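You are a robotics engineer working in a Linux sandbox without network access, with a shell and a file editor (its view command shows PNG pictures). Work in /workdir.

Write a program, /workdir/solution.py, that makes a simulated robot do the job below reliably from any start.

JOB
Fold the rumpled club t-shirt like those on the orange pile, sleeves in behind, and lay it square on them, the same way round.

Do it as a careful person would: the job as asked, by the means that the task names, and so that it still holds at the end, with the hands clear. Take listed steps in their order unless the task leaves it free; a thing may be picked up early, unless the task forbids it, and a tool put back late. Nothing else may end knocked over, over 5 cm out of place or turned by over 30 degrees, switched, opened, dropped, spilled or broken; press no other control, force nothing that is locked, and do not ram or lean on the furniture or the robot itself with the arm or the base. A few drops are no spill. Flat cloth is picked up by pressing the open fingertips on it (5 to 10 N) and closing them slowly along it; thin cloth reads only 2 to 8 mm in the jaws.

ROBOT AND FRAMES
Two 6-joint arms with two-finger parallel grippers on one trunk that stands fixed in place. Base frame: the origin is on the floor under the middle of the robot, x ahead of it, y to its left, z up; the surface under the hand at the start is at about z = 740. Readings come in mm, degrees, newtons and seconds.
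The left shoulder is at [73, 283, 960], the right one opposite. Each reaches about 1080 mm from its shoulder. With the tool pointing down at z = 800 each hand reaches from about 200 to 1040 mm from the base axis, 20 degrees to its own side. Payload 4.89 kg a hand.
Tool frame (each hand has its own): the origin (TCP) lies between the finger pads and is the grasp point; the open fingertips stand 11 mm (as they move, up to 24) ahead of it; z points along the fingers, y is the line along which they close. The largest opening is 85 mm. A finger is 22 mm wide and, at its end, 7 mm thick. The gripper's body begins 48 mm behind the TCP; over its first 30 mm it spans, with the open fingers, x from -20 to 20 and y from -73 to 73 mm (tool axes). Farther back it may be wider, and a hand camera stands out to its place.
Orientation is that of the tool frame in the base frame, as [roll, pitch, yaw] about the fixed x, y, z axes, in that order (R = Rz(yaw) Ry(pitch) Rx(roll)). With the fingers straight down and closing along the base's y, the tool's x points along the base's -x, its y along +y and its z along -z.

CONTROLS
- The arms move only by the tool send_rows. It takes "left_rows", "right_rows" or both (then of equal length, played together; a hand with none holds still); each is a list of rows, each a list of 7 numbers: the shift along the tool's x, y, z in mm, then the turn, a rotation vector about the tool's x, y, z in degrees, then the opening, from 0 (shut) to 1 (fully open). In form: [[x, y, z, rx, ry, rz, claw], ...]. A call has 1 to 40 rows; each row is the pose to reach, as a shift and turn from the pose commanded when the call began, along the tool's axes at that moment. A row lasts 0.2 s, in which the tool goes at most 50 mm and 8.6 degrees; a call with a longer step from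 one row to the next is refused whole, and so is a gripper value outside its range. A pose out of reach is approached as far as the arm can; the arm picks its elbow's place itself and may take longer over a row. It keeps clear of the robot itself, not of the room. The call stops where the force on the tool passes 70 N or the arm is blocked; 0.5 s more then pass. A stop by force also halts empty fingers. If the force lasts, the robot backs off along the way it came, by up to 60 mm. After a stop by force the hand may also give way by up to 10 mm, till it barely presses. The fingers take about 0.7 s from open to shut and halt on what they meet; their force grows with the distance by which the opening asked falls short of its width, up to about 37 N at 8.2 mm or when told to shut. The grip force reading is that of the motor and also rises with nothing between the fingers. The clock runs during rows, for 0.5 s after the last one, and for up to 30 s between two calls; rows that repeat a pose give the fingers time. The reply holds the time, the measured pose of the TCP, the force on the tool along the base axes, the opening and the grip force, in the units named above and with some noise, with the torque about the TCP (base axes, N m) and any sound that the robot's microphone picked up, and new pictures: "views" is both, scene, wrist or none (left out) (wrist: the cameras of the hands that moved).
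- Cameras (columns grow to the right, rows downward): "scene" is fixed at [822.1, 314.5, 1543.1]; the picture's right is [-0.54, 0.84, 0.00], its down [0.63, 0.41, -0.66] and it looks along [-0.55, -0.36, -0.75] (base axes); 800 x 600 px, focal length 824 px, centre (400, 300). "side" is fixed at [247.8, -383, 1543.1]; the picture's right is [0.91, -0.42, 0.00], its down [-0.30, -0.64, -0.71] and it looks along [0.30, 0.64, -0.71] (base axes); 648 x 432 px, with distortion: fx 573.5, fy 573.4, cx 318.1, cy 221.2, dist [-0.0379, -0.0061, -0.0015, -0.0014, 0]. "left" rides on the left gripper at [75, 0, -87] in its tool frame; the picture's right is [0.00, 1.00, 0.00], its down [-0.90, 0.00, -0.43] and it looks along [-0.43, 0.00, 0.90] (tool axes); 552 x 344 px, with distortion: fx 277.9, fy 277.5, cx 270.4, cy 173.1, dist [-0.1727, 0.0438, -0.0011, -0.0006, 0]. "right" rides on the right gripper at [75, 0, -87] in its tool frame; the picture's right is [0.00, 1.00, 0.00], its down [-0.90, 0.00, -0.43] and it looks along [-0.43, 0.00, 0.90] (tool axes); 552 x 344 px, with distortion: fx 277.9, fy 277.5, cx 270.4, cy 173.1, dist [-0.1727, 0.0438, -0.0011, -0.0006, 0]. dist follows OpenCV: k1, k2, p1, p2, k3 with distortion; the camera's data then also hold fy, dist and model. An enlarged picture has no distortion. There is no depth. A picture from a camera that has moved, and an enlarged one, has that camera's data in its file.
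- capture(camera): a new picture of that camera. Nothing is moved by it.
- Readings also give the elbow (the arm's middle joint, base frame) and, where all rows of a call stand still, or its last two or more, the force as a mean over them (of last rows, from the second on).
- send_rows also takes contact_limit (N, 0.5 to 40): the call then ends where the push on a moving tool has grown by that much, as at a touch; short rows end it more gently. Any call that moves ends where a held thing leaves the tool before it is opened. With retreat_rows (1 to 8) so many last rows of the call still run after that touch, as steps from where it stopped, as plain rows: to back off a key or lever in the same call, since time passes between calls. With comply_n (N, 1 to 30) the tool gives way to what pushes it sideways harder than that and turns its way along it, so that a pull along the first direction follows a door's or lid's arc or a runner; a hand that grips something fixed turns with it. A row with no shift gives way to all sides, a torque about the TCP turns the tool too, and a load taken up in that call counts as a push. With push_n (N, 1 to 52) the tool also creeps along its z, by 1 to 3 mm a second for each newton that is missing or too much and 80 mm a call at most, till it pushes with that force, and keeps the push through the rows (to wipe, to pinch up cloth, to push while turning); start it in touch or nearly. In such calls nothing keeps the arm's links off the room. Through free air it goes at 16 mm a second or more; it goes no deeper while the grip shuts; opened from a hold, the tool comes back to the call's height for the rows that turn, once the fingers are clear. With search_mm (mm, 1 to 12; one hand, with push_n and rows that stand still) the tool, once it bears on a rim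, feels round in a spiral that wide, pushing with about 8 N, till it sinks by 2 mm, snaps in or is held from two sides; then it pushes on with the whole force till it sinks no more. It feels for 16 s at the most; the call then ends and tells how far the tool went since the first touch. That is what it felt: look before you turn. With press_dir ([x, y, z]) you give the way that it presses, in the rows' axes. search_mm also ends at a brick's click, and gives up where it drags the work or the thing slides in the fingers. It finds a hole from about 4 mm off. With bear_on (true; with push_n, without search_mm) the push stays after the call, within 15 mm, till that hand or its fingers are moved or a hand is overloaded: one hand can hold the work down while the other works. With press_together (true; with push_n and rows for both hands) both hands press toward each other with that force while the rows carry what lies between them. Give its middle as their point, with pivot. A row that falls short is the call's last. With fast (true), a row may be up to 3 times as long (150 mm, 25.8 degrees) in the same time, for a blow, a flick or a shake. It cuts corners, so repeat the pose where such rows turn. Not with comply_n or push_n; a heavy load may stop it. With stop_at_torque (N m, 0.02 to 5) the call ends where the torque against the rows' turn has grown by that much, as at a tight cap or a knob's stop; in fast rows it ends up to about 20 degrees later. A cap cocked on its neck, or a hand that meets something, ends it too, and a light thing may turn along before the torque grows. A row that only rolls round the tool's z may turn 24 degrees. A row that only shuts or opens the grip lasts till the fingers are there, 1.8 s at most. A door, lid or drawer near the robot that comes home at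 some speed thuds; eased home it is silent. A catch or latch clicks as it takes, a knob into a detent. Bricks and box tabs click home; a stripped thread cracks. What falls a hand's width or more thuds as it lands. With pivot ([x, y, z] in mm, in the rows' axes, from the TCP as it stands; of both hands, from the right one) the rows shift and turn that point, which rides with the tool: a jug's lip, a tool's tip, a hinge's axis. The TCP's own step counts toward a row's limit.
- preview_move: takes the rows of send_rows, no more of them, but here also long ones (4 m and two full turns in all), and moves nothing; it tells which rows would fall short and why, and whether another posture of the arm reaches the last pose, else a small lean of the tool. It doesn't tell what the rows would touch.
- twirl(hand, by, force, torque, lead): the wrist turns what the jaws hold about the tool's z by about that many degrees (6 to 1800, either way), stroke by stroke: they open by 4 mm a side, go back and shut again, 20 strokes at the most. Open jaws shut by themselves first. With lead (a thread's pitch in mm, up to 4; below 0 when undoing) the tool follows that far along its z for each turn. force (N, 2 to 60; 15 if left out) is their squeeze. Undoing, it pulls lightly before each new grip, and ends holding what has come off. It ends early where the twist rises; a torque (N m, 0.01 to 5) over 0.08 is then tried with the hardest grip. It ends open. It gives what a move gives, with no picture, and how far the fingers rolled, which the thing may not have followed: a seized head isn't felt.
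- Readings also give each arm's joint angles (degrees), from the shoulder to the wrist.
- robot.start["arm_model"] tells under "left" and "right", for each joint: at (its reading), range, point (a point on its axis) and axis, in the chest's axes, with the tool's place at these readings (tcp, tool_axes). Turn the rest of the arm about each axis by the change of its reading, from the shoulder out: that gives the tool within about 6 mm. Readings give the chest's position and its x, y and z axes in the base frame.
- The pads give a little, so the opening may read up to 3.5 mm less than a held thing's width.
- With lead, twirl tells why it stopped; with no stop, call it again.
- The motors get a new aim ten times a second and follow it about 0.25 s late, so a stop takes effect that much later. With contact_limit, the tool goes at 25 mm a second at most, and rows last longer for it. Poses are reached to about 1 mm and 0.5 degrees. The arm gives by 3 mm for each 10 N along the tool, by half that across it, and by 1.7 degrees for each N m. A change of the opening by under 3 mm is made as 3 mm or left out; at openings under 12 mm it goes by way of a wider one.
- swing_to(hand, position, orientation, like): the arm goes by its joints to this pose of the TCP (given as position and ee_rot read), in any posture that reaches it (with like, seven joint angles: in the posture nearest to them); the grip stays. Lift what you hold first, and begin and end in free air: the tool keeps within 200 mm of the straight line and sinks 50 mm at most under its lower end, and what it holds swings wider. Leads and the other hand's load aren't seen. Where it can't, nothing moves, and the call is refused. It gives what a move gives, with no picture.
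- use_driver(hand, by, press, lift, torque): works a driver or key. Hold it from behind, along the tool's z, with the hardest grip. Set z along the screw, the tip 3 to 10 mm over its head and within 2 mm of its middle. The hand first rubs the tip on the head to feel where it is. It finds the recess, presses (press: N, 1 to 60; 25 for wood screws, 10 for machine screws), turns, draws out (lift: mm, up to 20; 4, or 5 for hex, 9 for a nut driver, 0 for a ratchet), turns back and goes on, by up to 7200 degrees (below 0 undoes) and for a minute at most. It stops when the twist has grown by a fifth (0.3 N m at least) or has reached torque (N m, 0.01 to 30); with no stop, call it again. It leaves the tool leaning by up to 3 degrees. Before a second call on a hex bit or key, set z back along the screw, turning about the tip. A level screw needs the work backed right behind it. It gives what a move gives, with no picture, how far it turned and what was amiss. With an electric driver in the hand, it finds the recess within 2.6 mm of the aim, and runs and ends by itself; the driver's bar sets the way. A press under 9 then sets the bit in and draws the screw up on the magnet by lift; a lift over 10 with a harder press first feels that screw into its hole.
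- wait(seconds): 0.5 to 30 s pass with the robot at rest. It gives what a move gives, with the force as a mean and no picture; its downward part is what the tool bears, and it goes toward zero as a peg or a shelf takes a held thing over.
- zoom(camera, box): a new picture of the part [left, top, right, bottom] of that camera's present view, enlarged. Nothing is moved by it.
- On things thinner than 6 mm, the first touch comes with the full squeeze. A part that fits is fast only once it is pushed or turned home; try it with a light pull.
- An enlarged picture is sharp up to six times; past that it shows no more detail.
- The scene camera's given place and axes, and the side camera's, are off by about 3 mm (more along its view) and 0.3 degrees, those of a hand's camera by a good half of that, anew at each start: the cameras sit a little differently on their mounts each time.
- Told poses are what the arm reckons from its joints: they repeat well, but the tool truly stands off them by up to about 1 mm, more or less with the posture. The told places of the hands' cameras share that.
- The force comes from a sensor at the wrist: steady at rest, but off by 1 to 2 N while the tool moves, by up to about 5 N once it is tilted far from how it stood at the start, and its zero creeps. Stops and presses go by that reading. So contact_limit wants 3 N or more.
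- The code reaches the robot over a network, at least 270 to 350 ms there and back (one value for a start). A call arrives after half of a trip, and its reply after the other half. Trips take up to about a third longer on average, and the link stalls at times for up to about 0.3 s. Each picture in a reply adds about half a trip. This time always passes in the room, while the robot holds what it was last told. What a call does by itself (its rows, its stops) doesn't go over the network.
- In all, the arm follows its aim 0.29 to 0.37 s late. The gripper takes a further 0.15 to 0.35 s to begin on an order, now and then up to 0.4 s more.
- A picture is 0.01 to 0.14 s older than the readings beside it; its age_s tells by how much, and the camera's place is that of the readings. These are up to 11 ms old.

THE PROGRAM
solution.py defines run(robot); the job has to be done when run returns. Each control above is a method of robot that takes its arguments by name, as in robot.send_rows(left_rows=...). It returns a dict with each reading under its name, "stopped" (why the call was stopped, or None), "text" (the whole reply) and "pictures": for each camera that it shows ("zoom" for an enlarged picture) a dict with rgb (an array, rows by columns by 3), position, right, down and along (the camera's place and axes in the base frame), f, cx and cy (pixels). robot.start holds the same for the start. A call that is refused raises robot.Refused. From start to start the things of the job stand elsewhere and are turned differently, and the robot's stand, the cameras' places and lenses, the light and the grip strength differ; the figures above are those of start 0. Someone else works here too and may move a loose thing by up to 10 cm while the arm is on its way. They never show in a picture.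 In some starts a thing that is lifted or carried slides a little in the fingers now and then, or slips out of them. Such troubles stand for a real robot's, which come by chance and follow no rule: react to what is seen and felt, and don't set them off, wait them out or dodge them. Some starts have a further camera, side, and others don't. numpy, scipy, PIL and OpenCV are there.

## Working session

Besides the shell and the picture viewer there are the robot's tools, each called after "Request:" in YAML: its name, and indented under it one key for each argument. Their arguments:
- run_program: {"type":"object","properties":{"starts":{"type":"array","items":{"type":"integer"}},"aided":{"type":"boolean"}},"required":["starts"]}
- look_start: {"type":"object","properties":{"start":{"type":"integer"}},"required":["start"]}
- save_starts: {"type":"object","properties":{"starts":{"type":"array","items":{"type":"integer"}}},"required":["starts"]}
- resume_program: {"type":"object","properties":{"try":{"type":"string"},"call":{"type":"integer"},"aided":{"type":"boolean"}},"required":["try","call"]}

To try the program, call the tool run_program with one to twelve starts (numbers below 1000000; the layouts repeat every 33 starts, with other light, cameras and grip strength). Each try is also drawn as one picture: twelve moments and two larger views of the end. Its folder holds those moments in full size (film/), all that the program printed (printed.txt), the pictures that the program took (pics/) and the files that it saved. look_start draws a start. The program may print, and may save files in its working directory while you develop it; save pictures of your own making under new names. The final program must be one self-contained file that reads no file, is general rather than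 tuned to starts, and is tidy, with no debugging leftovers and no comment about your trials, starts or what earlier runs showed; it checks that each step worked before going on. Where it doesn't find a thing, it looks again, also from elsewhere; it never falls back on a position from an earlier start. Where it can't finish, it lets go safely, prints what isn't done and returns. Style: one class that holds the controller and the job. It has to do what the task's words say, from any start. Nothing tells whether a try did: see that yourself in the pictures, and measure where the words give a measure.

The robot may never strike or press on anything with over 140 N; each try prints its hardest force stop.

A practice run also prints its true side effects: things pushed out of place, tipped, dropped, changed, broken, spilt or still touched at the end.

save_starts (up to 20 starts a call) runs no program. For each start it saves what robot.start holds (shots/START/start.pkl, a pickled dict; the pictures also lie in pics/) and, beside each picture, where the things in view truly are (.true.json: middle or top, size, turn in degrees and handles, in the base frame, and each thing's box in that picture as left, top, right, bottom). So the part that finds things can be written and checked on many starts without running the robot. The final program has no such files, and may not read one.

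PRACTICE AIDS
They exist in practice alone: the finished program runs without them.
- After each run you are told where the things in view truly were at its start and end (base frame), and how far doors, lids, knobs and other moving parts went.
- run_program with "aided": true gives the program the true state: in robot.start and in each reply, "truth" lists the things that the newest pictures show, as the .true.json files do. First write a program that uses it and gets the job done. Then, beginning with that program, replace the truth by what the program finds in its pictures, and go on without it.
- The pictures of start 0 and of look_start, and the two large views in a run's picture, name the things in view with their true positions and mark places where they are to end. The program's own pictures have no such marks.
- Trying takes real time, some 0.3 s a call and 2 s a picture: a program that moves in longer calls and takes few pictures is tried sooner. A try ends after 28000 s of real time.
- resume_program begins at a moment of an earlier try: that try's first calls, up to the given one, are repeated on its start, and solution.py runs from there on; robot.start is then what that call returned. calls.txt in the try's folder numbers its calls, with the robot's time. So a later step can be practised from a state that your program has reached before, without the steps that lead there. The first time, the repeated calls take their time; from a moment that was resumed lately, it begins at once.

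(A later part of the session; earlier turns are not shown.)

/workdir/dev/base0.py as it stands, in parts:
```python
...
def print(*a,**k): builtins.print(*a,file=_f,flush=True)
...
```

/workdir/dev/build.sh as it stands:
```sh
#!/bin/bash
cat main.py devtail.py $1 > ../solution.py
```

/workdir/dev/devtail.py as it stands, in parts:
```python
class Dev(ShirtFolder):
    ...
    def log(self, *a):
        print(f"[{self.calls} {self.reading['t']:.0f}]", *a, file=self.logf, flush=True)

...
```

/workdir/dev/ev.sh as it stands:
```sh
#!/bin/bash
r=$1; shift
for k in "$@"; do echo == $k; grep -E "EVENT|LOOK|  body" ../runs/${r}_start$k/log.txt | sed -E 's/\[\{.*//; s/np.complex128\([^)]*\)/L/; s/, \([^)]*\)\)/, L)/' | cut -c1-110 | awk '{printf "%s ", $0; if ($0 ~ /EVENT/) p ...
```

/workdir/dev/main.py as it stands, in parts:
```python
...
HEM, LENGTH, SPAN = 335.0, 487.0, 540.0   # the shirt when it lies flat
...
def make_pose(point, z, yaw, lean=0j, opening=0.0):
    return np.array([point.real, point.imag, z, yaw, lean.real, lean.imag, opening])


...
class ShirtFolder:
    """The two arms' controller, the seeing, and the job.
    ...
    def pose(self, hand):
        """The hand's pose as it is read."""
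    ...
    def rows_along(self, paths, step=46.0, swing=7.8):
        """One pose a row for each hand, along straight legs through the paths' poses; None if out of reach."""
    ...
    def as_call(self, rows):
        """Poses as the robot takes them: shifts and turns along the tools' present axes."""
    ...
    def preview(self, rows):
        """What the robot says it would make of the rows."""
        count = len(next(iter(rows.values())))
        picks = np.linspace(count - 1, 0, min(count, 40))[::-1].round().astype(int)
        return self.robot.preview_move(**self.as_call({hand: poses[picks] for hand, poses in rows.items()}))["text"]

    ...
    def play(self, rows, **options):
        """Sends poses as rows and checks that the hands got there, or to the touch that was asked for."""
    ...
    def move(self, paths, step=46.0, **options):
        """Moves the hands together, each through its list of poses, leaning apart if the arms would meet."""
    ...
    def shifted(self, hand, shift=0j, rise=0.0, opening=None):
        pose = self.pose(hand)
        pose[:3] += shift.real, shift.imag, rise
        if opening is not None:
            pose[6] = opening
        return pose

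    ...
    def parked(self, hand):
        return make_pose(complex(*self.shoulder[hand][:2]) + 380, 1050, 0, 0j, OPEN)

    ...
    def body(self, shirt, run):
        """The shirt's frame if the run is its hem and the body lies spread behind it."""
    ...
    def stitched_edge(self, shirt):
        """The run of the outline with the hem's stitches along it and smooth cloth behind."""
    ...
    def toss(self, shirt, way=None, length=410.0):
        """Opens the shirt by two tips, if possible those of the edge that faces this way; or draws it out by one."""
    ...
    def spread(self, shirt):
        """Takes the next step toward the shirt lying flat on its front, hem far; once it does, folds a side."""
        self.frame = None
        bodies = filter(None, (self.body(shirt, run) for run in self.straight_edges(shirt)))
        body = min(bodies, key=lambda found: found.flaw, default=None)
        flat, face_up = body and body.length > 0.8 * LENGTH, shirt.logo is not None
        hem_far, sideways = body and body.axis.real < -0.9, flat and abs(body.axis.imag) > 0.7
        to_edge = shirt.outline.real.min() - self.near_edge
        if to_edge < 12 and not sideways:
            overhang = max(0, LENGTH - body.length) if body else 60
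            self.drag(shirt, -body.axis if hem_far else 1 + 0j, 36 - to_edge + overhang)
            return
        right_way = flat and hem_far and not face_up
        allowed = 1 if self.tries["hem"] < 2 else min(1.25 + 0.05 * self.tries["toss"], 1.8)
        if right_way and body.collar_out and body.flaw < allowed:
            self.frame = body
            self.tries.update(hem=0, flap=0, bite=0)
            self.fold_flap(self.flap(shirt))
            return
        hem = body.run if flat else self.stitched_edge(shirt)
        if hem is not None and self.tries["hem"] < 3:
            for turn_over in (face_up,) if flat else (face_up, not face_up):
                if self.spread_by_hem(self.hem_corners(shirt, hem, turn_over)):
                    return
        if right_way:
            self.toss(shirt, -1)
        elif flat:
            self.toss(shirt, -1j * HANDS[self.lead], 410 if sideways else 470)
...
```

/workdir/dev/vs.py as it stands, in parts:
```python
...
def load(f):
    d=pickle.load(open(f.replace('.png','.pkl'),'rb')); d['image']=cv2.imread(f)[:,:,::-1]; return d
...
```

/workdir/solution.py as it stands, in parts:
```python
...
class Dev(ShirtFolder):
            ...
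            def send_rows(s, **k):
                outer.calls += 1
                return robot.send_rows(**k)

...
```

```bash
cd /workdir/dev; python3 - <<'EOF'
s=open('main.py').read()
def rep(a,b,cnt=1):
    global s
    assert s.count(a)==cnt,(a,s.count(a))
    s=s.replace(a,b)
rep('''        flat, face_up = body and body.length > 0.8 * LENGTH, shirt.logo is not None
''','''        stitched, face_up = self.stitched_edge(shirt), shirt.logo is not None
        flat = body and body.length > 0.8 * LENGTH and (body.flaw < 3 or np.isin(body.run, stitched).mean() > 0.5)
''')
rep('hem = body.run if flat else self.stitched_edge(shirt)','hem = body.run if flat else stitched')
open('main.py','w').write(s)
EOF
python3 -c "
import numpy as np; print(np.isin(np.arange(4),None).mean())"
cat > probe4.py <<'EOF'


def run(robot):
    F = ShirtFolder(robot)
    F.move({"left": [make_pose(800+290j, 1000, 138, 6-5j, 40)], "right": [F.parked("right")]})
    print(F.pose("left").round())
    rows = F.rows_along({"left": [make_pose(520+470j, 1300, -90, 0j, 40)]})
    print(len(rows["left"]), np.round(F.as_call(rows)["left_rows"][-1]))
    print(F.preview(rows))
    r = robot.send_rows(**F.as_call(rows)); F.reading = r
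    print(r["stopped"], F.pose("left").round(), r["t"])
EOF
cat main.py probe4.py > ../solution.py
```

```text
0.0
```

Request:
run_program:
  starts: [15]
  aided: true

```text
start 15: the program ran to its end; ended at 13 s after 4 calls; force stops 0; side effects: none; picture: runs/016_start15/film.png
truly, at the start (base frame, mm): orange t-shirt middle [771.0, 313.0, 770.0], its own corners (two of the hem, then the upper outer ends) [[691.0, 304.0, 742.0], [771.0, 283.0, 745.0], [791.0, 230.0, 741.0], [686.0, 376.0, 741.0]], the middle of its top edge [872.0, 327.0, 749.0], 18% lying open; folded orange t-shirt middle [696.0, -17.0, 771.0], turned -66.0 degrees; folded orange t-shirt middle [704.0, -8.0, 750.0], turned -68.0 degrees
truly, at the end (base frame, mm): orange t-shirt middle [771.0, 313.0, 770.0], its own corners (two of the hem, then the upper outer ends) [[691.0, 304.0, 742.0], [771.0, 283.0, 745.0], [791.0, 230.0, 741.0], [686.0, 376.0, 741.0]], the middle of its top edge [872.0, 327.0, 749.0], 18% lying open
[ 800.  289. 1000.  138.    6.   -5.   40.]
30 [-369.   54. -252.   15.   -7.  227.    0.]
every row is in reach
None [ 520.  470. 1300.  -90.   -0.   -0.   40.] 12.7
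```

Request:
save_starts:
  starts: [101,109,114,117,69,77]

```text
shots/101: start.pkl, pics/000_scene.true.json, pics/000_right.true.json, pics/000_left.true.json, pics/000_side.true.json
shots/109: start.pkl, pics/000_scene.true.json, pics/000_right.true.json, pics/000_left.true.json, pics/000_side.true.json
shots/114: start.pkl, pics/000_scene.true.json, pics/000_right.true.json, pics/000_left.true.json, pics/000_side.true.json
shots/117: start.pkl, pics/000_scene.true.json, pics/000_right.true.json, pics/000_left.true.json, pics/000_side.true.json
shots/69: start.pkl, pics/000_scene.true.json, pics/000_right.true.json, pics/000_left.true.json, pics/000_side.true.json
shots/77: start.pkl, pics/000_scene.true.json, pics/000_right.true.json, pics/000_left.true.json, pics/000_side.true.json
```

```bash
cd /workdir/dev; cat var.py; timeout 500 python3 mock.py 0 15 2>&1 | tail -8 | cut -c1-300
```

```text
class Stress(Dev):
    done = False

    def lies_square(self):
        r = super().lies_square()
        if self.k == 12 and not self.done:
            self.done = True
            return False
        return r

    def check_hold(self, hands):
        high = self.pose("left")[2] > 1000 and len(hands) == 2
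        if not self.done and high and ((self.k == 14 and self.tries["hem"] == 1) or (self.k == 19 and self.tries["stack"] == 1)):
            self.done = True
            hand = "left" if self.k == 14 else "right"
            self.play({hand: [self.shifted(hand, opening=30)] * 6})
        super().check_hold(hands)

    def spread(self, shirt):
        if self.k == 16 and not self.done and self.tries["hem"] == 1:
            body = min(filter(None, (self.body(shirt, run) for run in self.straight_edges(shirt))), key=lambda b: b.flaw, default=None)
            if body:
                self.done = True
                return self.turn_sideways(shirt, body, self.hem_corners(shirt, body.run, True)[self.lead][0])
        super().spread(shirt)


Runner = Stress
The shirt lies folded on the pile.
0 place (300+134j) t 227 previews 56 lean 30 ['toss 730', 'hem 787', 'flap lr 3', 'flap lr 3', 'half 666', 'stack']
The shirt lies folded on the pile.
15 place (493+366j) t 311 previews 71 lean 35 ['toss 893', 'hem 920', 'drag 60', 'flap l 3', 'flap l 3', 'flap l 3', 'flap l 3', 'half 660', 'stack']
```

```bash
cd /workdir/dev; cat > mkvar.py <<'EOF'
import sys,pickle
# mkvar.py 101:side 69:near ...
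K={tuple(pickle.load(open(f'../shots/{a.split(":")[0]}/start.pkl','rb'))['left_position'][:2]):a.split(':')[1] for a in sys.argv[1:]}
open('var.py','w').write(f'''

FORCED = {K!r}
''' + '''

class Stress(Dev):
    def __init__(self, robot):
        super().__init__(robot)
        p = robot.start["left_position"]
        self.force = next((v for k, v in FORCED.items() if abs(k[0] - p[0]) + abs(k[1] - p[1]) < 1.5), None)
        self.log("FORCE", self.force)

    def lies_square(self):
        r = super().lies_square()
        if self.force == "redo":
            self.force = None
            return False
        return r

    def check_hold(self, hands):
        high = self.pose("left")[2] > 1000 and len(hands) == 2
        if high and ((self.force == "sliphem" and self.tries["hem"] == 1) or (self.force == "slipstack" and self.tries["stack"] == 1)):
            hand = "left" if self.force == "sliphem" else "right"
            self.force = None
            self.play({hand: [self.shifted(hand, opening=30)] * 6})
        super().check_hold(hands)

    def spread(self, shirt):
        if self.force in ("side", "near") and self.tries["hem"] == 1:
            way, self.force = self.force, None
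            self.frame = None
            return self.toss(shirt, -1j, 470) if way == "side" else self.toss(shirt, -1)
        super().spread(shirt)


Runner = Stress
''')
EOF
python3 mkvar.py 101:side 109:side 114:side 117:near 69:near 77:side; ./build.sh var.py; head -4 var.py; cat t3.py | head -30; timeout 300 python3 t3.py 2>&1 | tail -5 | cut -c1-200
```

```text
FORCED = {(651.2, 448.3): 'side', (472.8, 554.2): 'side', (407.6, 465.0): 'side', (397.0, 464.8): 'near', (543.3, 139.7): 'near', (509.2, 234.5): 'side'}

import sys,os
ks=list(map(int,sys.argv[1:])); sys.argv=['x']
from mock import *
import importlib.util
spec=importlib.util.spec_from_file_location('sol','/workdir/solution.py'); sol=importlib.util.module_from_spec(spec); spec.loader.exec_module(sol)
for k in ks:
    m=Mock(k); os.makedirs('/tmp/t3',exist_ok=True); os.chdir('/tmp/t3')
    sol.MOST_EVENTS=3; sol.run(m); os.chdir('/workdir/dev')
```

```bash
cd /workdir/dev; timeout 400 python3 t3.py 0 2>&1 | tail -5 | cut -c1-200
```

```text
0 toss toss toss
```

Request:
run_program:
  starts: [68,76,81,84,101,109,114,117,69,77,66,74]
  aided: true

```text
start 68: the program ran to its end; ended at 695 s after 555 calls; force stops 0; side effects: none; picture: runs/018_start68/film.png
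truly, at the start (base frame, mm): orange t-shirt middle [665.0, 166.0, 770.0], its own corners (two of the hem, then the upper outer ends) [[584.0, 167.0, 742.0], [661.0, 135.0, 745.0], [674.0, 80.0, 741.0], [589.0, 239.0, 741.0]], the middle of its top edge [766.0, 166.0, 749.0], 18% lying open; folded orange t-shirt middle [682.0, -155.0, 771.0], turned -85.0 degrees; folded orange t-shirt middle [694.0, -147.0, 750.0], turned -87.0 degrees
truly, at the end (base frame, mm): orange t-shirt middle [676.0, -160.0, 794.0], its own corners (two of the hem, then the upper outer ends) [[805.0, -116.0, 791.0], [801.0, -175.0, 791.0], [667.0, -148.0, 791.0], [667.0, -224.0, 790.0]], the middle of its top edge [789.0, -146.0, 788.0], 26% lying open; folded orange t-shirt middle [681.0, -155.0, 771.0], turned -85.0 degrees; folded orange t-shirt middle [694.0, -147.0, 750.0], turned -87.0 degrees
The shirt lies folded on the pile.
2 toss hem flap flap flap in_half stack square False lift_off draw_out toss toss drag toss hem flap flap flap in_half stack square True

start 76: the program ran to its end; ended at 514 s after 401 calls; force stops 0; side effects: none; picture: runs/018_start76/film.png
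truly, at the start (base frame, mm): orange t-shirt middle [630.0, 278.0, 770.0], its own corners (two of the hem, then the upper outer ends) [[551.0, 289.0, 742.0], [623.0, 248.0, 745.0], [629.0, 191.0, 741.0], [565.0, 360.0, 741.0]], the middle of its top edge [731.0, 265.0, 749.0], 17% lying open; folded orange t-shirt middle [566.0, -214.0, 771.0], turned -93.0 degrees; folded orange t-shirt middle [575.0, -214.0, 750.0], turned -96.0 degrees
truly, at the end (base frame, mm): orange t-shirt middle [565.0, -208.0, 794.0], its own corners (two of the hem, then the upper outer ends) [[688.0, -177.0, 786.0], [672.0, -263.0, 802.0], [584.0, -151.0, 803.0], [576.0, -236.0, 796.0]], the middle of its top edge [682.0, -205.0, 789.0], 27% lying open; folded orange t-shirt middle [566.0, -214.0, 771.0], turned -93.0 degrees; folded orange t-shirt middle [575.0, -214.0, 750.0], turned -96.0 degrees
Trying again: the left hand holds no cloth.
The shirt lies folded on the pile.
18 toss toss hem TROUBLE the left hand holds no cloth hem toss_near hem flap flap flap in_half stack square True

start 81: the program ran to its end; ended at 810 s after 589 calls; force stops 0; side effects: none; picture: runs/018_start81/film.png
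truly, at the start (base frame, mm): orange t-shirt middle [771.0, 313.0, 770.0], its own corners (two of the hem, then the upper outer ends) [[691.0, 304.0, 742.0], [771.0, 282.0, 745.0], [791.0, 229.0, 741.0], [687.0, 376.0, 741.0]], the middle of its top edge [872.0, 327.0, 749.0], 18% lying open; folded orange t-shirt middle [696.0, -17.0, 771.0], turned -66.0 degrees; folded orange t-shirt middle [704.0, -8.0, 750.0], turned -68.0 degrees
truly, at the end (base frame, mm): orange t-shirt middle [744.0, 336.0, 747.0], its own corners (two of the hem, then the upper outer ends) [[554.0, 548.0, 742.0], [467.0, 259.0, 745.0], [717.0, 163.0, 741.0], [942.0, 485.0, 757.0]], the middle of its top edge [891.0, 258.0, 753.0], 74% lying open; folded orange t-shirt middle [696.0, -17.0, 771.0], turned -66.0 degrees; folded orange t-shirt middle [704.0, -8.0, 750.0], turned -68.0 degrees
Trying again: stopped in row 1 (right hand): the held thing left the tool; the commanded pose is now the measured one.
9 toss TROUBLE stopped in row 1 (right hand): the held thing left the tool; the commanded pose is now the measured one draw_out toss hem drag toss drag hem toss_side toss toss drag hem drag toss_near drag hem drag toss_near

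start 84: the program ran to its end; ended at 450 s after 336 calls; force stops 0; side effects: none; picture: runs/018_start84/film.png
truly, at the start (base frame, mm): orange t-shirt middle [640.0, 340.0, 770.0], its own corners (two of the hem, then the upper outer ends) [[566.0, 371.0, 742.0], [625.0, 312.0, 745.0], [616.0, 257.0, 741.0], [598.0, 436.0, 741.0]], the middle of its top edge [735.0, 301.0, 749.0], 18% lying open; folded orange t-shirt middle [704.0, 29.0, 771.0], turned -66.0 degrees; folded orange t-shirt middle [711.0, 37.0, 750.0], turned -68.0 degrees
truly, at the end (base frame, mm): orange t-shirt middle [691.0, 30.0, 793.0], its own corners (two of the hem, then the upper outer ends) [[788.0, 150.0, 783.0], [833.0, 28.0, 795.0], [706.0, 73.0, 791.0], [709.0, -8.0, 796.0]], the middle of its top edge [788.0, 88.0, 788.0], 29% lying open; folded orange t-shirt middle [704.0, 29.0, 771.0], turned -66.0 degrees; folded orange t-shirt middle [711.0, 37.0, 750.0], turned -68.0 degrees
The shirt lies folded on the pile.
18 toss toss hem hem flap flap flap flap in_half stack square True

start 101: the program ran to its end; ended at 620 s after 521 calls; force stops 0; side effects: none; picture: runs/018_start101/film.png
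truly, at the start (base frame, mm): orange t-shirt middle [665.0, 166.0, 770.0], its own corners (two of the hem, then the upper outer ends) [[584.0, 167.0, 742.0], [661.0, 135.0, 745.0], [674.0, 80.0, 741.0], [589.0, 239.0, 741.0]], the middle of its top edge [766.0, 166.0, 749.0], 18% lying open; folded orange t-shirt middle [682.0, -155.0, 771.0], turned -85.0 degrees; folded orange t-shirt middle [694.0, -147.0, 750.0], turned -87.0 degrees
truly, at the end (base frame, mm): orange t-shirt middle [638.0, 229.0, 749.0], its own corners (two of the hem, then the upper outer ends) [[879.0, 267.0, 752.0], [870.0, 208.0, 748.0], [555.0, 279.0, 757.0], [542.0, 244.0, 763.0]], the middle of its top edge [418.0, 241.0, 742.0], 46% lying open; folded orange t-shirt middle [682.0, -155.0, 771.0], turned -85.0 degrees; folded orange t-shirt middle [694.0, -147.0, 750.0], turned -87.0 degrees
Trying again: stopped in row 11 (left hand): the arm was blocked (arm near the other arm); the commanded pose is now the measured one.
Trying again: stopped in row 11 (left hand): the arm was blocked (arm near the other arm); the commanded pose is now the measured one.
Trying again: stopped in row 11 (left hand): the arm was blocked (arm near the other arm); the commanded pose is now the measured one.
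17 toss hem toss_side hem toss hem toss_side toss_side drag hem flap flap flap flap toss TROUBLE stopped in row 11 (left hand): the arm was blocked (arm near the other arm); the commanded pose is now the measured one toss TROUBLE stopped in row 11 (left hand): the arm was blocked (arm near the other arm); the commanded pose is now the measured one toss TROUBLE stopped in row 11 (left hand): the arm was blocked (arm near the other arm); the commanded pose is now the measured one

start 109: the program ran to its end; ended at 787 s after 591 calls; force stops 1, the hardest at 70 N; side effects: none; picture: runs/018_start109/film.png
truly, at the start (base frame, mm): orange t-shirt middle [630.0, 278.0, 770.0], its own corners (two of the hem, then the upper outer ends) [[551.0, 289.0, 742.0], [623.0, 248.0, 745.0], [629.0, 191.0, 741.0], [565.0, 360.0, 741.0]], the middle of its top edge [731.0, 265.0, 749.0], 17% lying open; folded orange t-shirt middle [566.0, -214.0, 771.0], turned -93.0 degrees; folded orange t-shirt middle [575.0, -214.0, 750.0], turned -96.0 degrees
truly, at the end (base frame, mm): orange t-shirt middle [567.0, -213.0, 794.0], its own corners (two of the hem, then the upper outer ends) [[686.0, -162.0, 784.0], [692.0, -274.0, 789.0], [603.0, -166.0, 793.0], [568.0, -248.0, 790.0]], the middle of its top edge [676.0, -220.0, 788.0], 28% lying open; folded orange t-shirt middle [566.0, -214.0, 771.0], turned -93.0 degrees; folded orange t-shirt middle [575.0, -214.0, 750.0], turned -96.0 degrees
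Trying again: stopped in row 10 (left hand): the force on the tool passed its limit at 70 N (the readings are from after the stop); the commanded pose is now the measured one.
Trying again: stopped in row 6 (left hand): the arm was blocked (arm near the other arm); the commanded pose is now the measured one.
The shirt lies folded on the pile.
18 toss toss toss TROUBLE stopped in row 10 (left hand): the force on the tool passed its limit at 70 N (the readings are from after the stop); the commanded pose is now the measured one hem toss_side toss drag toss hem hem hem toss_near hem flap TROUBLE stopped in row 6 (left hand): the arm was blocked (arm near the other arm); the commanded pose is now the measured one flap flap in_half stack square True

start 114: the program ran to its end; ended at 766 s after 576 calls; force stops 0; side effects: none; picture: runs/018_start114/film.png
truly, at the start (base frame, mm): orange t-shirt middle [771.0, 313.0, 770.0], its own corners (two of the hem, then the upper outer ends) [[691.0, 304.0, 742.0], [771.0, 282.0, 745.0], [791.0, 229.0, 741.0], [687.0, 376.0, 741.0]], the middle of its top edge [872.0, 327.0, 749.0], 18% lying open; folded orange t-shirt middle [696.0, -17.0, 771.0], turned -66.0 degrees; folded orange t-shirt middle [704.0, -8.0, 750.0], turned -68.0 degrees
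truly, at the end (base frame, mm): orange t-shirt middle [715.0, 374.0, 747.0], its own corners (two of the hem, then the upper outer ends) [[948.0, 386.0, 755.0], [952.0, 322.0, 750.0], [635.0, 403.0, 753.0], [629.0, 600.0, 747.0]], the middle of its top edge [494.0, 356.0, 742.0], 64% lying open; folded orange t-shirt middle [696.0, -17.0, 771.0], turned -66.0 degrees; folded orange t-shirt middle [704.0, -8.0, 750.0], turned -68.0 degrees
Trying again: the left hand holds no cloth.
Trying again: the left hand holds no cloth.
Trying again: the left hand holds no cloth.
15 toss toss toss draw_out toss toss toss toss_side drag hem toss_side draw_out TROUBLE the left hand holds no cloth TROUBLE the left hand holds no cloth TROUBLE the left hand holds no cloth toss hem flap flap flap

start 117: the program ran to its end; ended at 501 s after 398 calls; force stops 0; side effects: none; picture: runs/018_start117/film.png
truly, at the start (base frame, mm): orange t-shirt middle [640.0, 340.0, 770.0], its own corners (two of the hem, then the upper outer ends) [[566.0, 371.0, 742.0], [625.0, 312.0, 745.0], [616.0, 257.0, 741.0], [598.0, 436.0, 741.0]], the middle of its top edge [735.0, 301.0, 749.0], 18% lying open; folded orange t-shirt middle [704.0, 29.0, 771.0], turned -66.0 degrees
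truly, at the end (base frame, mm): orange t-shirt middle [696.0, 27.0, 794.0], its own corners (two of the hem, then the upper outer ends) [[792.0, 96.0, 789.0], [807.0, 24.0, 799.0], [703.0, 65.0, 803.0], [734.0, -12.0, 793.0]], the middle of its top edge [799.0, 82.0, 792.0], 27% lying open; folded orange t-shirt middle [704.0, 29.0, 771.0], turned -66.0 degrees; folded orange t-shirt middle [711.0, 37.0, 750.0], turned -68.0 degrees
The shirt lies folded on the pile.
15 toss toss hem toss_near toss hem flap flap flap flap in_half stack square True

start 69: the program ran to its end; ended at 291 s after 232 calls; force stops 1, the hardest at 70 N; side effects: none; picture: runs/018_start69/film.png
truly, at the start (base frame, mm): orange t-shirt middle [486.0, -81.0, 770.0], its own corners (two of the hem, then the upper outer ends) [[408.0, -63.0, 742.0], [476.0, -111.0, 745.0], [477.0, -167.0, 741.0], [428.0, 6.0, 741.0]], the middle of its top edge [586.0, -103.0, 749.0], 17% lying open; folded orange t-shirt middle [437.0, -426.0, 771.0], turned -98.0 degrees; folded orange t-shirt middle [447.0, -431.0, 750.0], turned -100.0 degrees
truly, at the end (base frame, mm): orange t-shirt middle [441.0, -420.0, 795.0], its own corners (two of the hem, then the upper outer ends) [[554.0, -412.0, 784.0], [547.0, -469.0, 787.0], [478.0, -378.0, 799.0], [468.0, -446.0, 787.0]], the middle of its top edge [549.0, -429.0, 796.0], 25% lying open; folded orange t-shirt middle [437.0, -426.0, 771.0], turned -98.0 degrees; folded orange t-shirt middle [447.0, -431.0, 750.0], turned -100.0 degrees
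Trying again: stopped in row 10 (right hand): the force on the tool passed its limit at 70 N (the readings are from after the stop); the commanded pose is now the measured one.
The shirt lies folded on the pile.
11 toss hem toss_near TROUBLE stopped in row 10 (right hand): the force on the tool passed its limit at 70 N (the readings are from after the stop); the commanded pose is now the measured one flap flap in_half stack square True

start 77: the program ran to its end; ended at 286 s after 233 calls; force stops 1, the hardest at 70 N; side effects: none; picture: runs/018_start77/film.png
truly, at the start (base frame, mm): orange t-shirt middle [552.0, -52.0, 770.0], its own corners (two of the hem, then the upper outer ends) [[489.0, -2.0, 742.0], [530.0, -74.0, 745.0], [506.0, -125.0, 741.0], [537.0, 52.0, 741.0]], the middle of its top edge [632.0, -114.0, 749.0], 18% lying open; folded orange t-shirt middle [450.0, -385.0, 771.0], turned -97.0 degrees; folded orange t-shirt middle [459.0, -388.0, 750.0], turned -100.0 degrees
truly, at the end (base frame, mm): orange t-shirt middle [449.0, -380.0, 792.0], its own corners (two of the hem, then the upper outer ends) [[593.0, -353.0, 778.0], [558.0, -475.0, 797.0], [482.0, -342.0, 796.0], [479.0, -453.0, 789.0]], the middle of its top edge [556.0, -397.0, 789.0], 28% lying open; folded orange t-shirt middle [449.0, -385.0, 771.0], turned -97.0 degrees; folded orange t-shirt middle [459.0, -388.0, 750.0], turned -100.0 degrees
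Trying again: stopped in row 8 (right hand): the force on the tool passed its limit at 70 N (the readings are from after the stop); the commanded pose is now the measured one.
The shirt lies folded on the pile.
5 toss hem toss_side TROUBLE stopped in row 8 (right hand): the force on the tool passed its limit at 70 N (the readings are from after the stop); the commanded pose is now the measured one flap flap in_half stack square True

start 66: the program ran to its end; ended at 254 s after 207 calls; force stops 0; side effects: none; picture: runs/018_start66/film.png
truly, at the start (base frame, mm): orange t-shirt middle [500.0, -5.0, 770.0], its own corners (two of the hem, then the upper outer ends) [[428.0, 30.0, 742.0], [484.0, -31.0, 745.0], [472.0, -87.0, 741.0], [463.0, 93.0, 741.0]], the middle of its top edge [592.0, -48.0, 749.0], 17% lying open; folded orange t-shirt middle [430.0, -277.0, 771.0], turned -68.0 degrees; folded orange t-shirt middle [438.0, -266.0, 750.0], turned -71.0 degrees
truly, at the end (base frame, mm): orange t-shirt middle [430.0, -273.0, 794.0], its own corners (two of the hem, then the upper outer ends) [[536.0, -190.0, 779.0], [559.0, -259.0, 787.0], [451.0, -260.0, 791.0], [501.0, -290.0, 791.0]], the middle of its top edge [534.0, -235.0, 789.0], 26% lying open; folded orange t-shirt middle [430.0, -277.0, 771.0], turned -68.0 degrees; folded orange t-shirt middle [438.0, -266.0, 750.0], turned -71.0 degrees
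The shirt lies folded on the pile.
16 toss hem flap flap in_half stack square True

start 74: the program ran to its end; ended at 279 s after 211 calls; force stops 0; side effects: none; picture: runs/018_start74/film.png
truly, at the start (base frame, mm): orange t-shirt middle [607.0, -55.0, 770.0], its own corners (two of the hem, then the upper outer ends) [[532.0, -27.0, 742.0], [593.0, -82.0, 745.0], [587.0, -139.0, 741.0], [561.0, 40.0, 741.0]], the middle of its top edge [703.0, -89.0, 749.0], 18% lying open; folded orange t-shirt middle [530.0, -318.0, 771.0], turned -100.0 degrees; folded orange t-shirt middle [540.0, -322.0, 750.0], turned -102.0 degrees
truly, at the end (base frame, mm): orange t-shirt middle [527.0, -313.0, 794.0], its own corners (two of the hem, then the upper outer ends) [[652.0, -309.0, 784.0], [631.0, -364.0, 798.0], [557.0, -258.0, 800.0], [536.0, -363.0, 790.0]], the middle of its top edge [646.0, -328.0, 797.0], 26% lying open; folded orange t-shirt middle [530.0, -318.0, 771.0], turned -100.0 degrees; folded orange t-shirt middle [540.0, -322.0, 750.0], turned -102.0 degrees
The shirt lies folded on the pile.
19 toss hem flap flap in_half stack square True
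```

```bash
cd /workdir/dev; for k in 69 77 109; do echo == $k; grep -B7 -A3 "TROUBLE" ../runs/018_start$k/log.txt | sed -E 's/row ([0-9]+, ){3,}/row .. /; s/\[\{.*//' | cut -c1-260; done
```

```text
== 69
[104 115] LOOK 6 (172659, True, None) 
[104 115]   body (0.71, 480, -178, True) packet None edge 94
[104 115] EVENT toss_near
[107 125]   play 11   | l [415, 284, 867, -71, -3, 8] w52.1 g0 F[-1, 1, 2] | r [423, -179, 868, 80, -1, -8] w52.1 g0 F[0, 0, 1]
[109 126]   play 2   | l [415, 284, 792, -71, -3, 8] w52.1 g0 F[-1, 0, 2] | r [426, -181, 793, 79, -1, -8] w52.1 g0 F[0, -1, 0]
[110 130]   play 3 {'contact_limit': 14}  | l [416, 283, 739, -70, -3, 7] w52.1 g0 F[0, 1, 4] | r [425, -180, 739, 79, -2, -8] w52.1 g0 F[0, 0, 3]
[111 133]   play 10 {'push_n': 6} stopped in row 10 (right hand): the force on the tool passed | r [442, -184, 742, 79, -1, -8] w6.1 g4 F[0, 0, 1] | l [398, 278, 743, -70, -3, 8] w4.4 g10 F[0, 1, 2]
[111 133] EVENT TROUBLE stopped in row 10 (right hand): the force on the tool passed its limit at 70 N (the readings are from after the stop); the commanded pose is now the measured one
[112 135]   play 4   | l [400, 278, 745, -70, -3, 8] w45.1 g0 F[0, 0, 1] | r [442, -183, 745, 79, -1, -8] w45.1 g0 F[1, 0, 0]
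[114 137]   play 3   | l [399, 277, 870, -70, 0, 0] w45.1 g0 F[-1, 0, 0] | r [441, -184, 870, 79, 0, 0] w45.1 g0 F[0, 0, 0]
[116 140]   play 11   | l [441, 419, 1050, 0, 0, 0] w85.3 g0 F[0, 0, 0] | r [441, -420, 1051, 0, 0, 0] w85.3 g0 F[0, 0, 0]
== 77
[106 110]   body (0.6, 482, -178, True) packet None edge 46
[106 110] EVENT toss_side
[107 110]    preview left hand would fall short: row 12 (row 12: the arm would meet the other arm; short by 34.0 mm and 2.0 degrees; another posture of the arm reaches the last pose) right hand would fall short: row 11, 12 (row 11: the arm would meet the other
[110 121]   play 14   | l [777, -100, 866, -43, 0, 0] w51.9 g0 F[0, 0, -1] | r [449, -159, 867, 102, 2, -8] w51.9 g0 F[0, 0, 0]
[112 123]   play 2   | l [778, -100, 792, -44, 2, -2] w51.9 g0 F[0, 0, 0] | r [450, -159, 792, 102, 2, -8] w51.9 g0 F[0, -1, 0]
[113 126]   play 3 {'contact_limit': 14}  | l [779, -100, 738, -43, 3, -3] w51.9 g1 F[0, 0, 4] | r [450, -159, 738, 102, 2, -8] w51.9 g0 F[0, 0, 1]
[114 129]   play 10 {'push_n': 6} stopped in row 8 (right hand): the force on the tool passed  | r [466, -157, 741, 102, 2, -8] w4.5 g19 F[0, -1, 1] | l [791, -88, 743, -43, 3, -3] w3.3 g13 F[1, 0, 1]
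[114 129] EVENT TROUBLE stopped in row 8 (right hand): the force on the tool passed its limit at 70 N (the readings are from after the stop); the commanded pose is now the measured one
[115 131]   play 4   | l [790, -88, 744, -43, 3, -3] w44.7 g0 F[0, 0, -1] | r [466, -157, 744, 102, 2, -8] w45.3 g0 F[0, -1, 0]
[117 133]   play 3   | l [791, -88, 870, -43, 0, 0] w44.7 g0 F[0, 0, -1] | r [466, -157, 870, 102, 0, 0] w45.3 g0 F[0, 0, 0]
[119 137]   play 14   | l [440, 419, 1050, 0, 0, 0] w84.9 g0 F[1, -1, 0] | r [440, -419, 1051, 0, 0, 0] w85.2 g0 F[0, -1, -1]
== 109
[107 124] LOOK 6 (110721, True, None) 
[107 124]   body None packet None edge 131
[107 124] EVENT toss
[110 133]   play 15   | l [455, 128, 868, 42, -6, -5] w51.2 g0 F[1, 1, 0] | r [760, -11, 868, 110, 2, -8] w51.2 g0 F[0, 0, 0]
[112 135]   play 2   | l [455, 128, 793, 42, -6, -5] w51.2 g0 F[1, 1, 0] | r [760, -12, 793, 110, 3, -7] w51.2 g0 F[0, 0, 0]
[113 138]   play 3 {'contact_limit': 14}  | l [454, 129, 738, 42, -6, -5] w51.2 g0 F[0, 1, 2] | r [759, -12, 739, 110, 3, -7] w51.2 g0 F[-1, 0, 3]
[114 142]   play 10 {'push_n': 6} stopped in row 10 (left hand): the force on the tool passed  | l [471, 110, 742, 42, -6, -5] w4.0 g23 F[-1, 2, 4] | r [782, -4, 742, 111, 3, -7] w3.6 g23 F[0, 0, 2]
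[114 142] EVENT TROUBLE stopped in row 10 (left hand): the force on the tool passed its limit at 70 N (the readings are from after the stop); the commanded pose is now the measured one
[115 143]   play 4   | l [471, 110, 744, 42, -6, -5] w45.2 g0 F[1, 1, 0] | r [781, -4, 745, 111, 3, -7] w45.6 g0 F[0, 0, 0]
[117 146]   play 3   | l [471, 110, 870, 42, 0, 0] w45.2 g0 F[0, 0, 0] | r [782, -4, 870, 110, 0, 0] w45.6 g0 F[0, 0, 0]
[119 150]   play 15   | l [440, 420, 1051, 0, 0, 0] w82.8 g0 F[1, 0, 0] | r [440, -420, 1049, 0, 0, 0] w85.2 g0 F[0, 0, 0]
--
[463 612]   play 2   | l [802, 32, 794, -2, 0, -3] w36.0 g0 F[-1, 0, 0] | r [473, -26, 795, -2, 0, -3] w36.4 g0 F[0, 0, 0]
[464 616]   play 3 {'contact_limit': 14}  | l [802, 33, 740, -2, 0, -3] w36.0 g0 F[0, 0, 1] | r [472, -27, 740, -2, 0, -3] w36.8 g0 F[0, -1, 4]
[465 619]   play 8 {'push_n': 6}  | l [803, 49, 742, -2, 0, -3] w3.2 g4 F[-1, -3, 6] | r [473, -9, 742, -2, 0, -3] w2.9 g5 F[0, -3, 5]
[466 621]   play 2   | l [802, 49, 743, -2, 0, -3] w2.3 g23 F[-1, -1, 0] | r [473, -9, 743, -3, 0, -3] w2.3 g23 F[0, -1, 0]
[468 626]   play 14   | l [807, 161, 748, -3, 1, 30] w2.3 g23 F[2, -4, 0] | r [484, 288, 748, -3, 0, 10] w2.3 g23 F[0, 0, 0]
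[469 628]   play 4   | l [807, 161, 750, -3, 1, 30] w26.4 g0 F[2, -4, 1] | r [484, 288, 751, -3, 1, 10] w26.4 g0 F[0, 0, 0]
[471 630]   play 6  stopped in row 6 (left hand): the arm was blocked (arm near  | l [808, 194, 817, -2, 1, 20] w26.4 g0 F[2, -4, 0] | r [486, 322, 818, -3, 0, 7] w26.4 g0 F[0, -1, 0]
[471 630] EVENT TROUBLE stopped in row 6 (left hand): the arm was blocked (arm near the other arm); the commanded pose is now the measured one
[472 632]   play 4   | l [808, 196, 819, -2, 1, 20] w45.2 g0 F[1, -3, -1] | r [485, 323, 820, -3, 0, 7] w45.2 g0 F[0, 0, -1]
[473 632]    preview left hand would fall short: row 2, 3, 4 (row 2: the arm would meet the other arm; short by 5.0 mm and 6.0 degrees; another posture of the arm reaches the last pose) right hand would fall short: row 1 (row 1: the arm would meet the other ar
[475 635]   play 5   | l [808, 197, 871, -2, 0, 10] w45.2 g0 F[0, -2, 0] | r [485, 323, 870, -3, 0, -10] w45.2 g0 F[0, 0, 0]
```

```bash
cd /workdir/dev; ./ev.sh 018 68 76 81 84 114 117 101 109 | cut -c1-130; python3 pr.py 018
```

```text
== 68

 LOOK 4 (31075, True, None) body None packet None edge 196 > toss 
 LOOK 5 (121930, True, L) body (6.68, 399, -25, True) packet None edge 37 > hem 
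 LOOK 6 (165829, True, None) body (0.76, 477, -180, True) packet None edge 51 > fold_flap 
 LOOK 7 (128196, True, None) body None packet None edge 51 > fold_flap 
 LOOK 8 (112280, True, None) body None packet None edge 51 > fold_flap 
 LOOK 9 (88193, True, None) body None packet None edge 52 > fold_in_half 
 LOOK 10 (48975, True, L) body None packet (238, 211, 4) edge 230 > stack  > square False  > lift_off  > draw_out 
 LOOK 14 (37369, True, None) body None packet None edge 73 > toss 
 LOOK 15 (78277, True, L) body None packet None edge 195 > toss 
 LOOK 16 (136956, True, None) body None packet None edge 3 > drag 
 LOOK 17 (133259, True, None) body None packet None edge 69 > toss 
 LOOK 18 (149695, True, None) body (3.96, 428, 106, True) packet None edge -7 > hem 
 LOOK 19 (172491, True, None) body (0.68, 485, 180, True) packet None edge 36 > fold_flap 
 LOOK 20 (126750, True, None) body None packet None edge 37 > fold_flap 
 LOOK 21 (107930, True, None) body None packet None edge 38 > fold_flap 
 LOOK 22 (84755, True, None) body None packet None edge 39 > fold_in_half 
 LOOK 23 (43975, True, L) body None packet (229, 192, 5) edge 226 > stack  > square True 

== 76

 LOOK 4 (30729, True, None) body None packet None edge 220 > toss 
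 LOOK 5 (102208, True, L) body (9.14, 364, -21, True) packet None edge 77 > toss 
 LOOK 6 (96442, True, None) body None packet None edge 159 > hem 
 LOOK 7 (152884, True, L) body None packet None edge 31 > TROUBLE the left hand holds no cloth 
 LOOK 8 (150600, True, L) body None packet None edge 36 > hem 
 LOOK 9 (146485, True, None) body (1.91, 489, -175, True) packet None edge 40 > toss_near 
 LOOK 10 (132567, False, None) body (7.29, 363, 3, False) packet None edge 105 > hem 
 LOOK 11 (170599, True, None) body (0.45, 490, -180, True) packet None edge 42 > fold_flap 
 LOOK 12 (128890, True, None) body None packet None edge 42 > fold_flap 
 LOOK 13 (111001, True, None) body None packet None edge 43 > fold_flap 
 LOOK 14 (90913, True, None) body None packet None edge 44 > fold_in_half 
 LOOK 15 (48022, True, L) body None packet (235, 207, 4) edge 302 > stack  > square True 

== 81

 LOOK 4 (31490, True, None) body None packet None edge 194 > toss  > TROUBLE stopped in row 1 (right hand): the held thing left th
 LOOK 5 (52475, True, L) body None packet None edge 142 > toss 
 LOOK 6 (112905, True, None) body None packet None edge 93 > hem 
 LOOK 7 (145302, True, L) body None packet None edge -28 > drag 
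 LOOK 8 (145194, True, L) body None packet None edge 75 > toss 
 LOOK 9 (124904, True, None) body None packet None edge -12 > drag 
 LOOK 10 (129354, True, None) body None packet None edge 59 > hem 
 LOOK 11 (140241, False, L) body (3.3, 442, 165, True) packet None edge 15 > toss_side 
 LOOK 12 (126879, True, L) body (8.58, 427, 178, True) packet None edge 20 > toss 
 LOOK 13 (130062, False, None) body None packet None edge 41 > toss 
 LOOK 14 (117422, True, L) body None packet None edge -12 > drag 
 LOOK 15 (126313, True, L) body None packet None edge 22 > hem 
 LOOK 16 (162549, True, None) body (1.47, 462, 176, True) packet None edge 11 > drag 
 LOOK 17 (163907, True, None) body (1.16, 468, 177, True) packet None edge 38 > toss_near 
 LOOK 18 (130197, True, L) body (3.87, 423, -6, False) packet None edge 12 > drag 
 LOOK 19 (137079, True, L) body (2.64, 445, -8, False) packet None edge 67 > hem 
 LOOK 20 (156724, True, None) body (1.58, 462, 180, True) packet None edge 7 > drag 
 LOOK 21 (158867, True, None) body (1.24, 467, -180, True) packet None edge 39 > toss_near 
 LOOK 22 (136160, True, L) body (3.11, 442, -19, True) packet None edge 3 

== 84

 LOOK 4 (30860, True, None) body None packet None edge 186 > toss 
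 LOOK 5 (85175, True, None) body None packet None edge 126 > toss 
 LOOK 6 (111776, True, None) body None packet None edge 156 > hem 
 LOOK 7 (142316, False, L) body (2.6, 466, -34, True) packet None edge 62 > hem 
 LOOK 8 (164739, True, None) body (0.76, 489, -175, True) packet None edge 48 > fold_flap 
 LOOK 9 (150181, True, None) body None packet None edge 49 > fold_flap 
 LOOK 10 (130124, True, None) body None packet None edge 49 > fold_flap 
 LOOK 11 (112078, True, None) body None packet None edge 50 > fold_flap 
 LOOK 12 (87577, True, None) body None packet None edge 51 > fold_in_half 
 LOOK 13 (48343, True, L) body None packet (238, 205, 5) edge 105 > stack  > square True 

== 114

 LOOK 4 (31770, True, None) body None packet None edge 194 > toss 
 LOOK 5 (34250, True, None) body None packet None edge 251 > toss 
 LOOK 6 (68079, True, None) body None packet None edge 205 > toss  > draw_out 
 LOOK 7 (54896, True, None) body None packet None edge 96 > toss 
 LOOK 8 (52549, True, None) body None packet None edge 254 > toss 
 LOOK 9 (89160, True, None) body None packet None edge 219 > toss 
 LOOK 10 (147711, True, L) body (5.12, 413, -104, True) packet None edge -20 > toss_side 
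 LOOK 11 (134189, True, L) body (3.16, 452, -177, True) packet None edge 3 > drag 
 LOOK 12 (138595, True, L) body (2.75, 461, -22, True) packet None edge 40 > hem 
 LOOK 13 (167238, True, None) body (1.78, 482, -178, True) packet None edge -26 > toss_side  > draw_out 
 LOOK 14 (51860, True, None) body None packet None edge 146 > TROUBLE the left hand holds no cloth 
 LOOK 15 (50102, True, None) body None packet None edge 153 > TROUBLE the left hand holds no cloth 
 LOOK 16 (49154, True, None) body None packet None edge 159 > TROUBLE the left hand holds no cloth 
 LOOK 17 (48104, True, None) body None packet None edge 166 > toss 
 LOOK 18 (117895, True, None) body None packet None edge 148 > hem 
 LOOK 19 (169345, True, None) body (0.74, 479, -180, True) packet None edge 20 > fold_flap 
 LOOK 20 (150432, True, None) body None packet None edge 20 > fold_flap 
 LOOK 21 (132447, True, None) body None packet None edge 20 > fold_flap 
 LOOK 22 (117891, True, None) body None packet None edge 22 

== 117

 LOOK 4 (30909, True, None) body None packet None edge 186 > toss 
 LOOK 5 (83726, True, None) body None packet None edge 131 > toss 
 LOOK 6 (106575, True, None) body None packet None edge 172 > hem 
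 LOOK 7 (146629, True, L) body (4.83, 485, -173, True) packet None edge 37 > toss_near 
 LOOK 8 (125980, True, None) body (4.6, 420, 176, True) packet None edge 45 > toss 
 LOOK 9 (135593, False, L) body (6.58, 376, 2, False) packet None edge 91 > hem 
 LOOK 10 (168810, True, None) body (0.55, 489, -178, True) packet None edge 49 > fold_flap 
 LOOK 11 (150329, True, None) body None packet None edge 49 > fold_flap 
 LOOK 12 (133097, True, None) body None packet None edge 49 > fold_flap 
 LOOK 13 (114730, True, None) body None packet None edge 52 > fold_flap 
 LOOK 14 (92218, True, None) body None packet None edge 53 > fold_in_half 
 LOOK 15 (48703, True, L) body None packet (236, 209, 2) edge 91 > stack  > square True 

== 101

 LOOK 4 (30722, True, None) body None packet None edge 194 > toss 
 LOOK 5 (98223, True, L) body None packet None edge 85 > hem 
 LOOK 6 (161094, True, None) body (1.13, 475, -175, True) packet None edge 54 > toss_side 
 LOOK 7 (143701, True, None) body None packet None edge 53 > hem 
 LOOK 8 (147424, True, L) body None packet None edge 34 > toss 
 LOOK 9 (105335, True, None) body (10.33, 317, -96, False) packet None edge 46 > hem 
 LOOK 10 (145182, True, L) body (2.45, 473, -170, True) packet None edge 51 > toss_side 
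 LOOK 11 (147471, True, L) body (2.84, 460, -100, True) packet None edge 85 > toss_side 
 LOOK 12 (121848, True, L) body None packet None edge 6 > drag 
 LOOK 13 (125094, True, L) body None packet None edge 33 > hem 
 LOOK 14 (168867, True, None) body (0.56, 479, 179, True) packet None edge 46 > fold_flap 
 LOOK 15 (148173, True, None) body None packet None edge 46 > fold_flap 
 LOOK 16 (128000, True, None) body None packet None edge 46 > fold_flap 
 LOOK 17 (111899, True, None) body None packet None edge 48 > fold_flap 
 LOOK 18 (83138, True, None) body None packet None edge 49 > toss  > TROUBLE stopped in row 11 (left hand): the arm was blocked (a
 LOOK 19 (83181, True, None) body None packet None edge 49 > toss  > TROUBLE stopped in row 11 (left hand): the arm was blocked (a
 LOOK 20 (83192, True, None) body None packet None edge 49 > toss  > TROUBLE stopped in row 11 (left hand): the arm was blocked (a
 LOOK 21 (83147, True, None) body None packet None edge 49 

== 109

 LOOK 4 (31098, True, None) body None packet None edge 220 > toss 
 LOOK 5 (91939, True, L) body None packet None edge 95 > toss 
 LOOK 6 (110721, True, None) body None packet None edge 131 > toss  > TROUBLE stopped in row 10 (left hand): the force on the tool
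 LOOK 7 (108671, False, None) body None packet None edge 146 > hem 
 LOOK 8 (149571, True, L) body None packet None edge 30 > toss_side 
 LOOK 9 (124926, True, L) body None packet None edge 65 > toss 
 LOOK 10 (141116, True, None) body None packet None edge -2 > drag 
 LOOK 11 (141546, True, None) body None packet None edge 66 > toss 
 LOOK 12 (137234, False, None) body None packet None edge 13 > hem 
 LOOK 13 (129226, True, None) body None packet None edge 109 > hem 
 LOOK 14 (138187, True, None) body (3.06, 468, -177, True) packet None edge 56 > hem 
 LOOK 15 (137690, True, None) body (2.88, 463, -178, True) packet None edge 54 > toss_near 
 LOOK 16 (128266, True, None) body (8.6, 345, 6, False) packet None edge 111 > hem 
 LOOK 17 (173453, True, None) body (0.44, 487, 178, True) packet None edge 42 > fold_flap  > TROUBLE stopped in row 6 (left hand):
 LOOK 18 (128643, True, None) body None packet None edge 42 > fold_flap 
 LOOK 19 (112548, True, None) body None packet None edge 45 > fold_flap 
 LOOK 20 (89143, True, None) body None packet None edge 47 > fold_in_half 
 LOOK 21 (47132, True, L) body None packet (237, 203, 7) edge 299 > stack  > square True 

018 66 strip(2)  95/ 95  92/ 92  88/ 89  87/ 88  85/ 85  87/ 81  84/ 78
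        packet   91/ 90  92/ 93  96/ 95  97/ 97  96/ 97  96/ 97 L 242 W 190 logo (-63+13j)
        end      93/ 90  97/ 98 104/100 110/100 115/101 117/ 99 x -113 131 y -101 117 pile 230x204 out 7 logo 4j ang 3.4 True
018 68 strip(3)  95/104  96/107  93/101  92/ 97  92/ 90  92/ 80  85/ 75
        packet   99/102 103/104 107/106 108/107 105/106 103/107 L 238 W 211 logo (-58+18j)
        end      99/104 105/106 112/110 117/112 120/113 113/112 x -114 130 y -113 120 pile 230x204 out 6 logo (3+10j) ang 1.9 False
018 68 strip(3)  85/ 96  84/103  83/102  82/100  81/ 93  84/ 88  76/ 81
        packet   93/ 96  96/ 96  97/ 96  97/ 96  94/ 96  93/ 94 L 229 W 192 logo (-55-4j)
        end      93/ 95  97/ 98  99/102  99/103 100/105  96/104 x -116 128 y -105 100 pile 230x204 out 3 logo (-2-11j) ang -1.1 True
018 69 strip(2)  96/ 88  96/ 88  95/ 84  92/ 83  91/ 82  89/ 80  88/ 79
        packet   89/ 94  93/ 92  95/ 94  95/ 95  95/ 95  96/ 95 L 236 W 189 logo (-55+15j)
        end      93/ 90 100/ 98 107/100 117/100 122/ 98 123/ 98 x -112 127 y -101 123 pile 230x204 out 10 logo (1+10j) ang 5.0 True
018 74 strip(2)  98/ 88  99/ 86  99/ 84  96/ 82  94/ 79  96/ 77  86/ 76
        packet   95/ 92  94/ 95  97/ 96  96/ 97  96/ 96  95/ 95 L 231 W 192 logo (-55+12j)
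        end      99/ 91 100/ 98 102/100 105/100 107/ 98 106/ 92 x -117 131 y -100 107 pile 230x204 out 6 logo (2+9j) ang 1.1 True
018 76 strip(3) 102/ 97  97/104  96/101  97/ 97  96/ 91  94/ 82  89/ 79
        packet   98/105 105/103 105/102 104/103 101/104 101/103 L 235 W 207 logo (-55-1j)
        end     101/ 98 108/100 110/101 111/101 110/100 110/100 x -112 129 y -102 112 pile 229x203 out 6 logo (5-4j) ang 1.0 True
018 77 strip(2) 107/ 91 110/ 89 105/ 88 101/ 86  95/ 85  99/ 83  82/ 81
        packet  100/ 95  99/102 102/102 102/101 101/102 101/100 L 236 W 202 logo (-57+26j)
        end     102/ 92 108/101 112/105 113/110 114/110 117/109 x -114 134 y -110 117 pile 231x204 out 10 logo (1+24j) ang -0.7 True
018 84 strip(4)  99/ 93 101/ 97  99/ 94  95/ 89  95/ 84  96/ 78  84/ 70
        packet   98/ 99 103/102 104/104 102/103 102/102 102/100 L 238 W 205 logo (-78+6j)
        end     105/ 95 112/ 98 115/103 118/104 120/103 120/102 x -116 128 y -104 120 pile 227x201 out 13 logo (-11+1j) ang 1.4 True
018 109 strip(3)  96/ 95  96/102  95/100  96/ 94  96/ 89  95/ 86  87/ 81
        packet   98/103 104/104 104/102 101/100  99/101  98/100 L 237 W 203 logo (-58-5j)
        end      97/ 97 105/101 109/103 111/105 110/109 110/109 x -114 131 y -109 111 pile 230x205 out 7 logo (5-12j) ang -0.8 True
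018 117 strip(4)  96/ 95 106/100 108/ 98 108/ 94 107/ 88 104/ 80  93/ 72
        packet  103/105 106/106 105/104 104/103 100/101  98/100 L 236 W 209 logo (-64+3j)
        end     108/ 99 106/101 108/102 108/100 107/ 99 105/ 95 x -113 123 y -102 109 pile 226x201 out 4 logo (3+0j) ang 1.1 True
```

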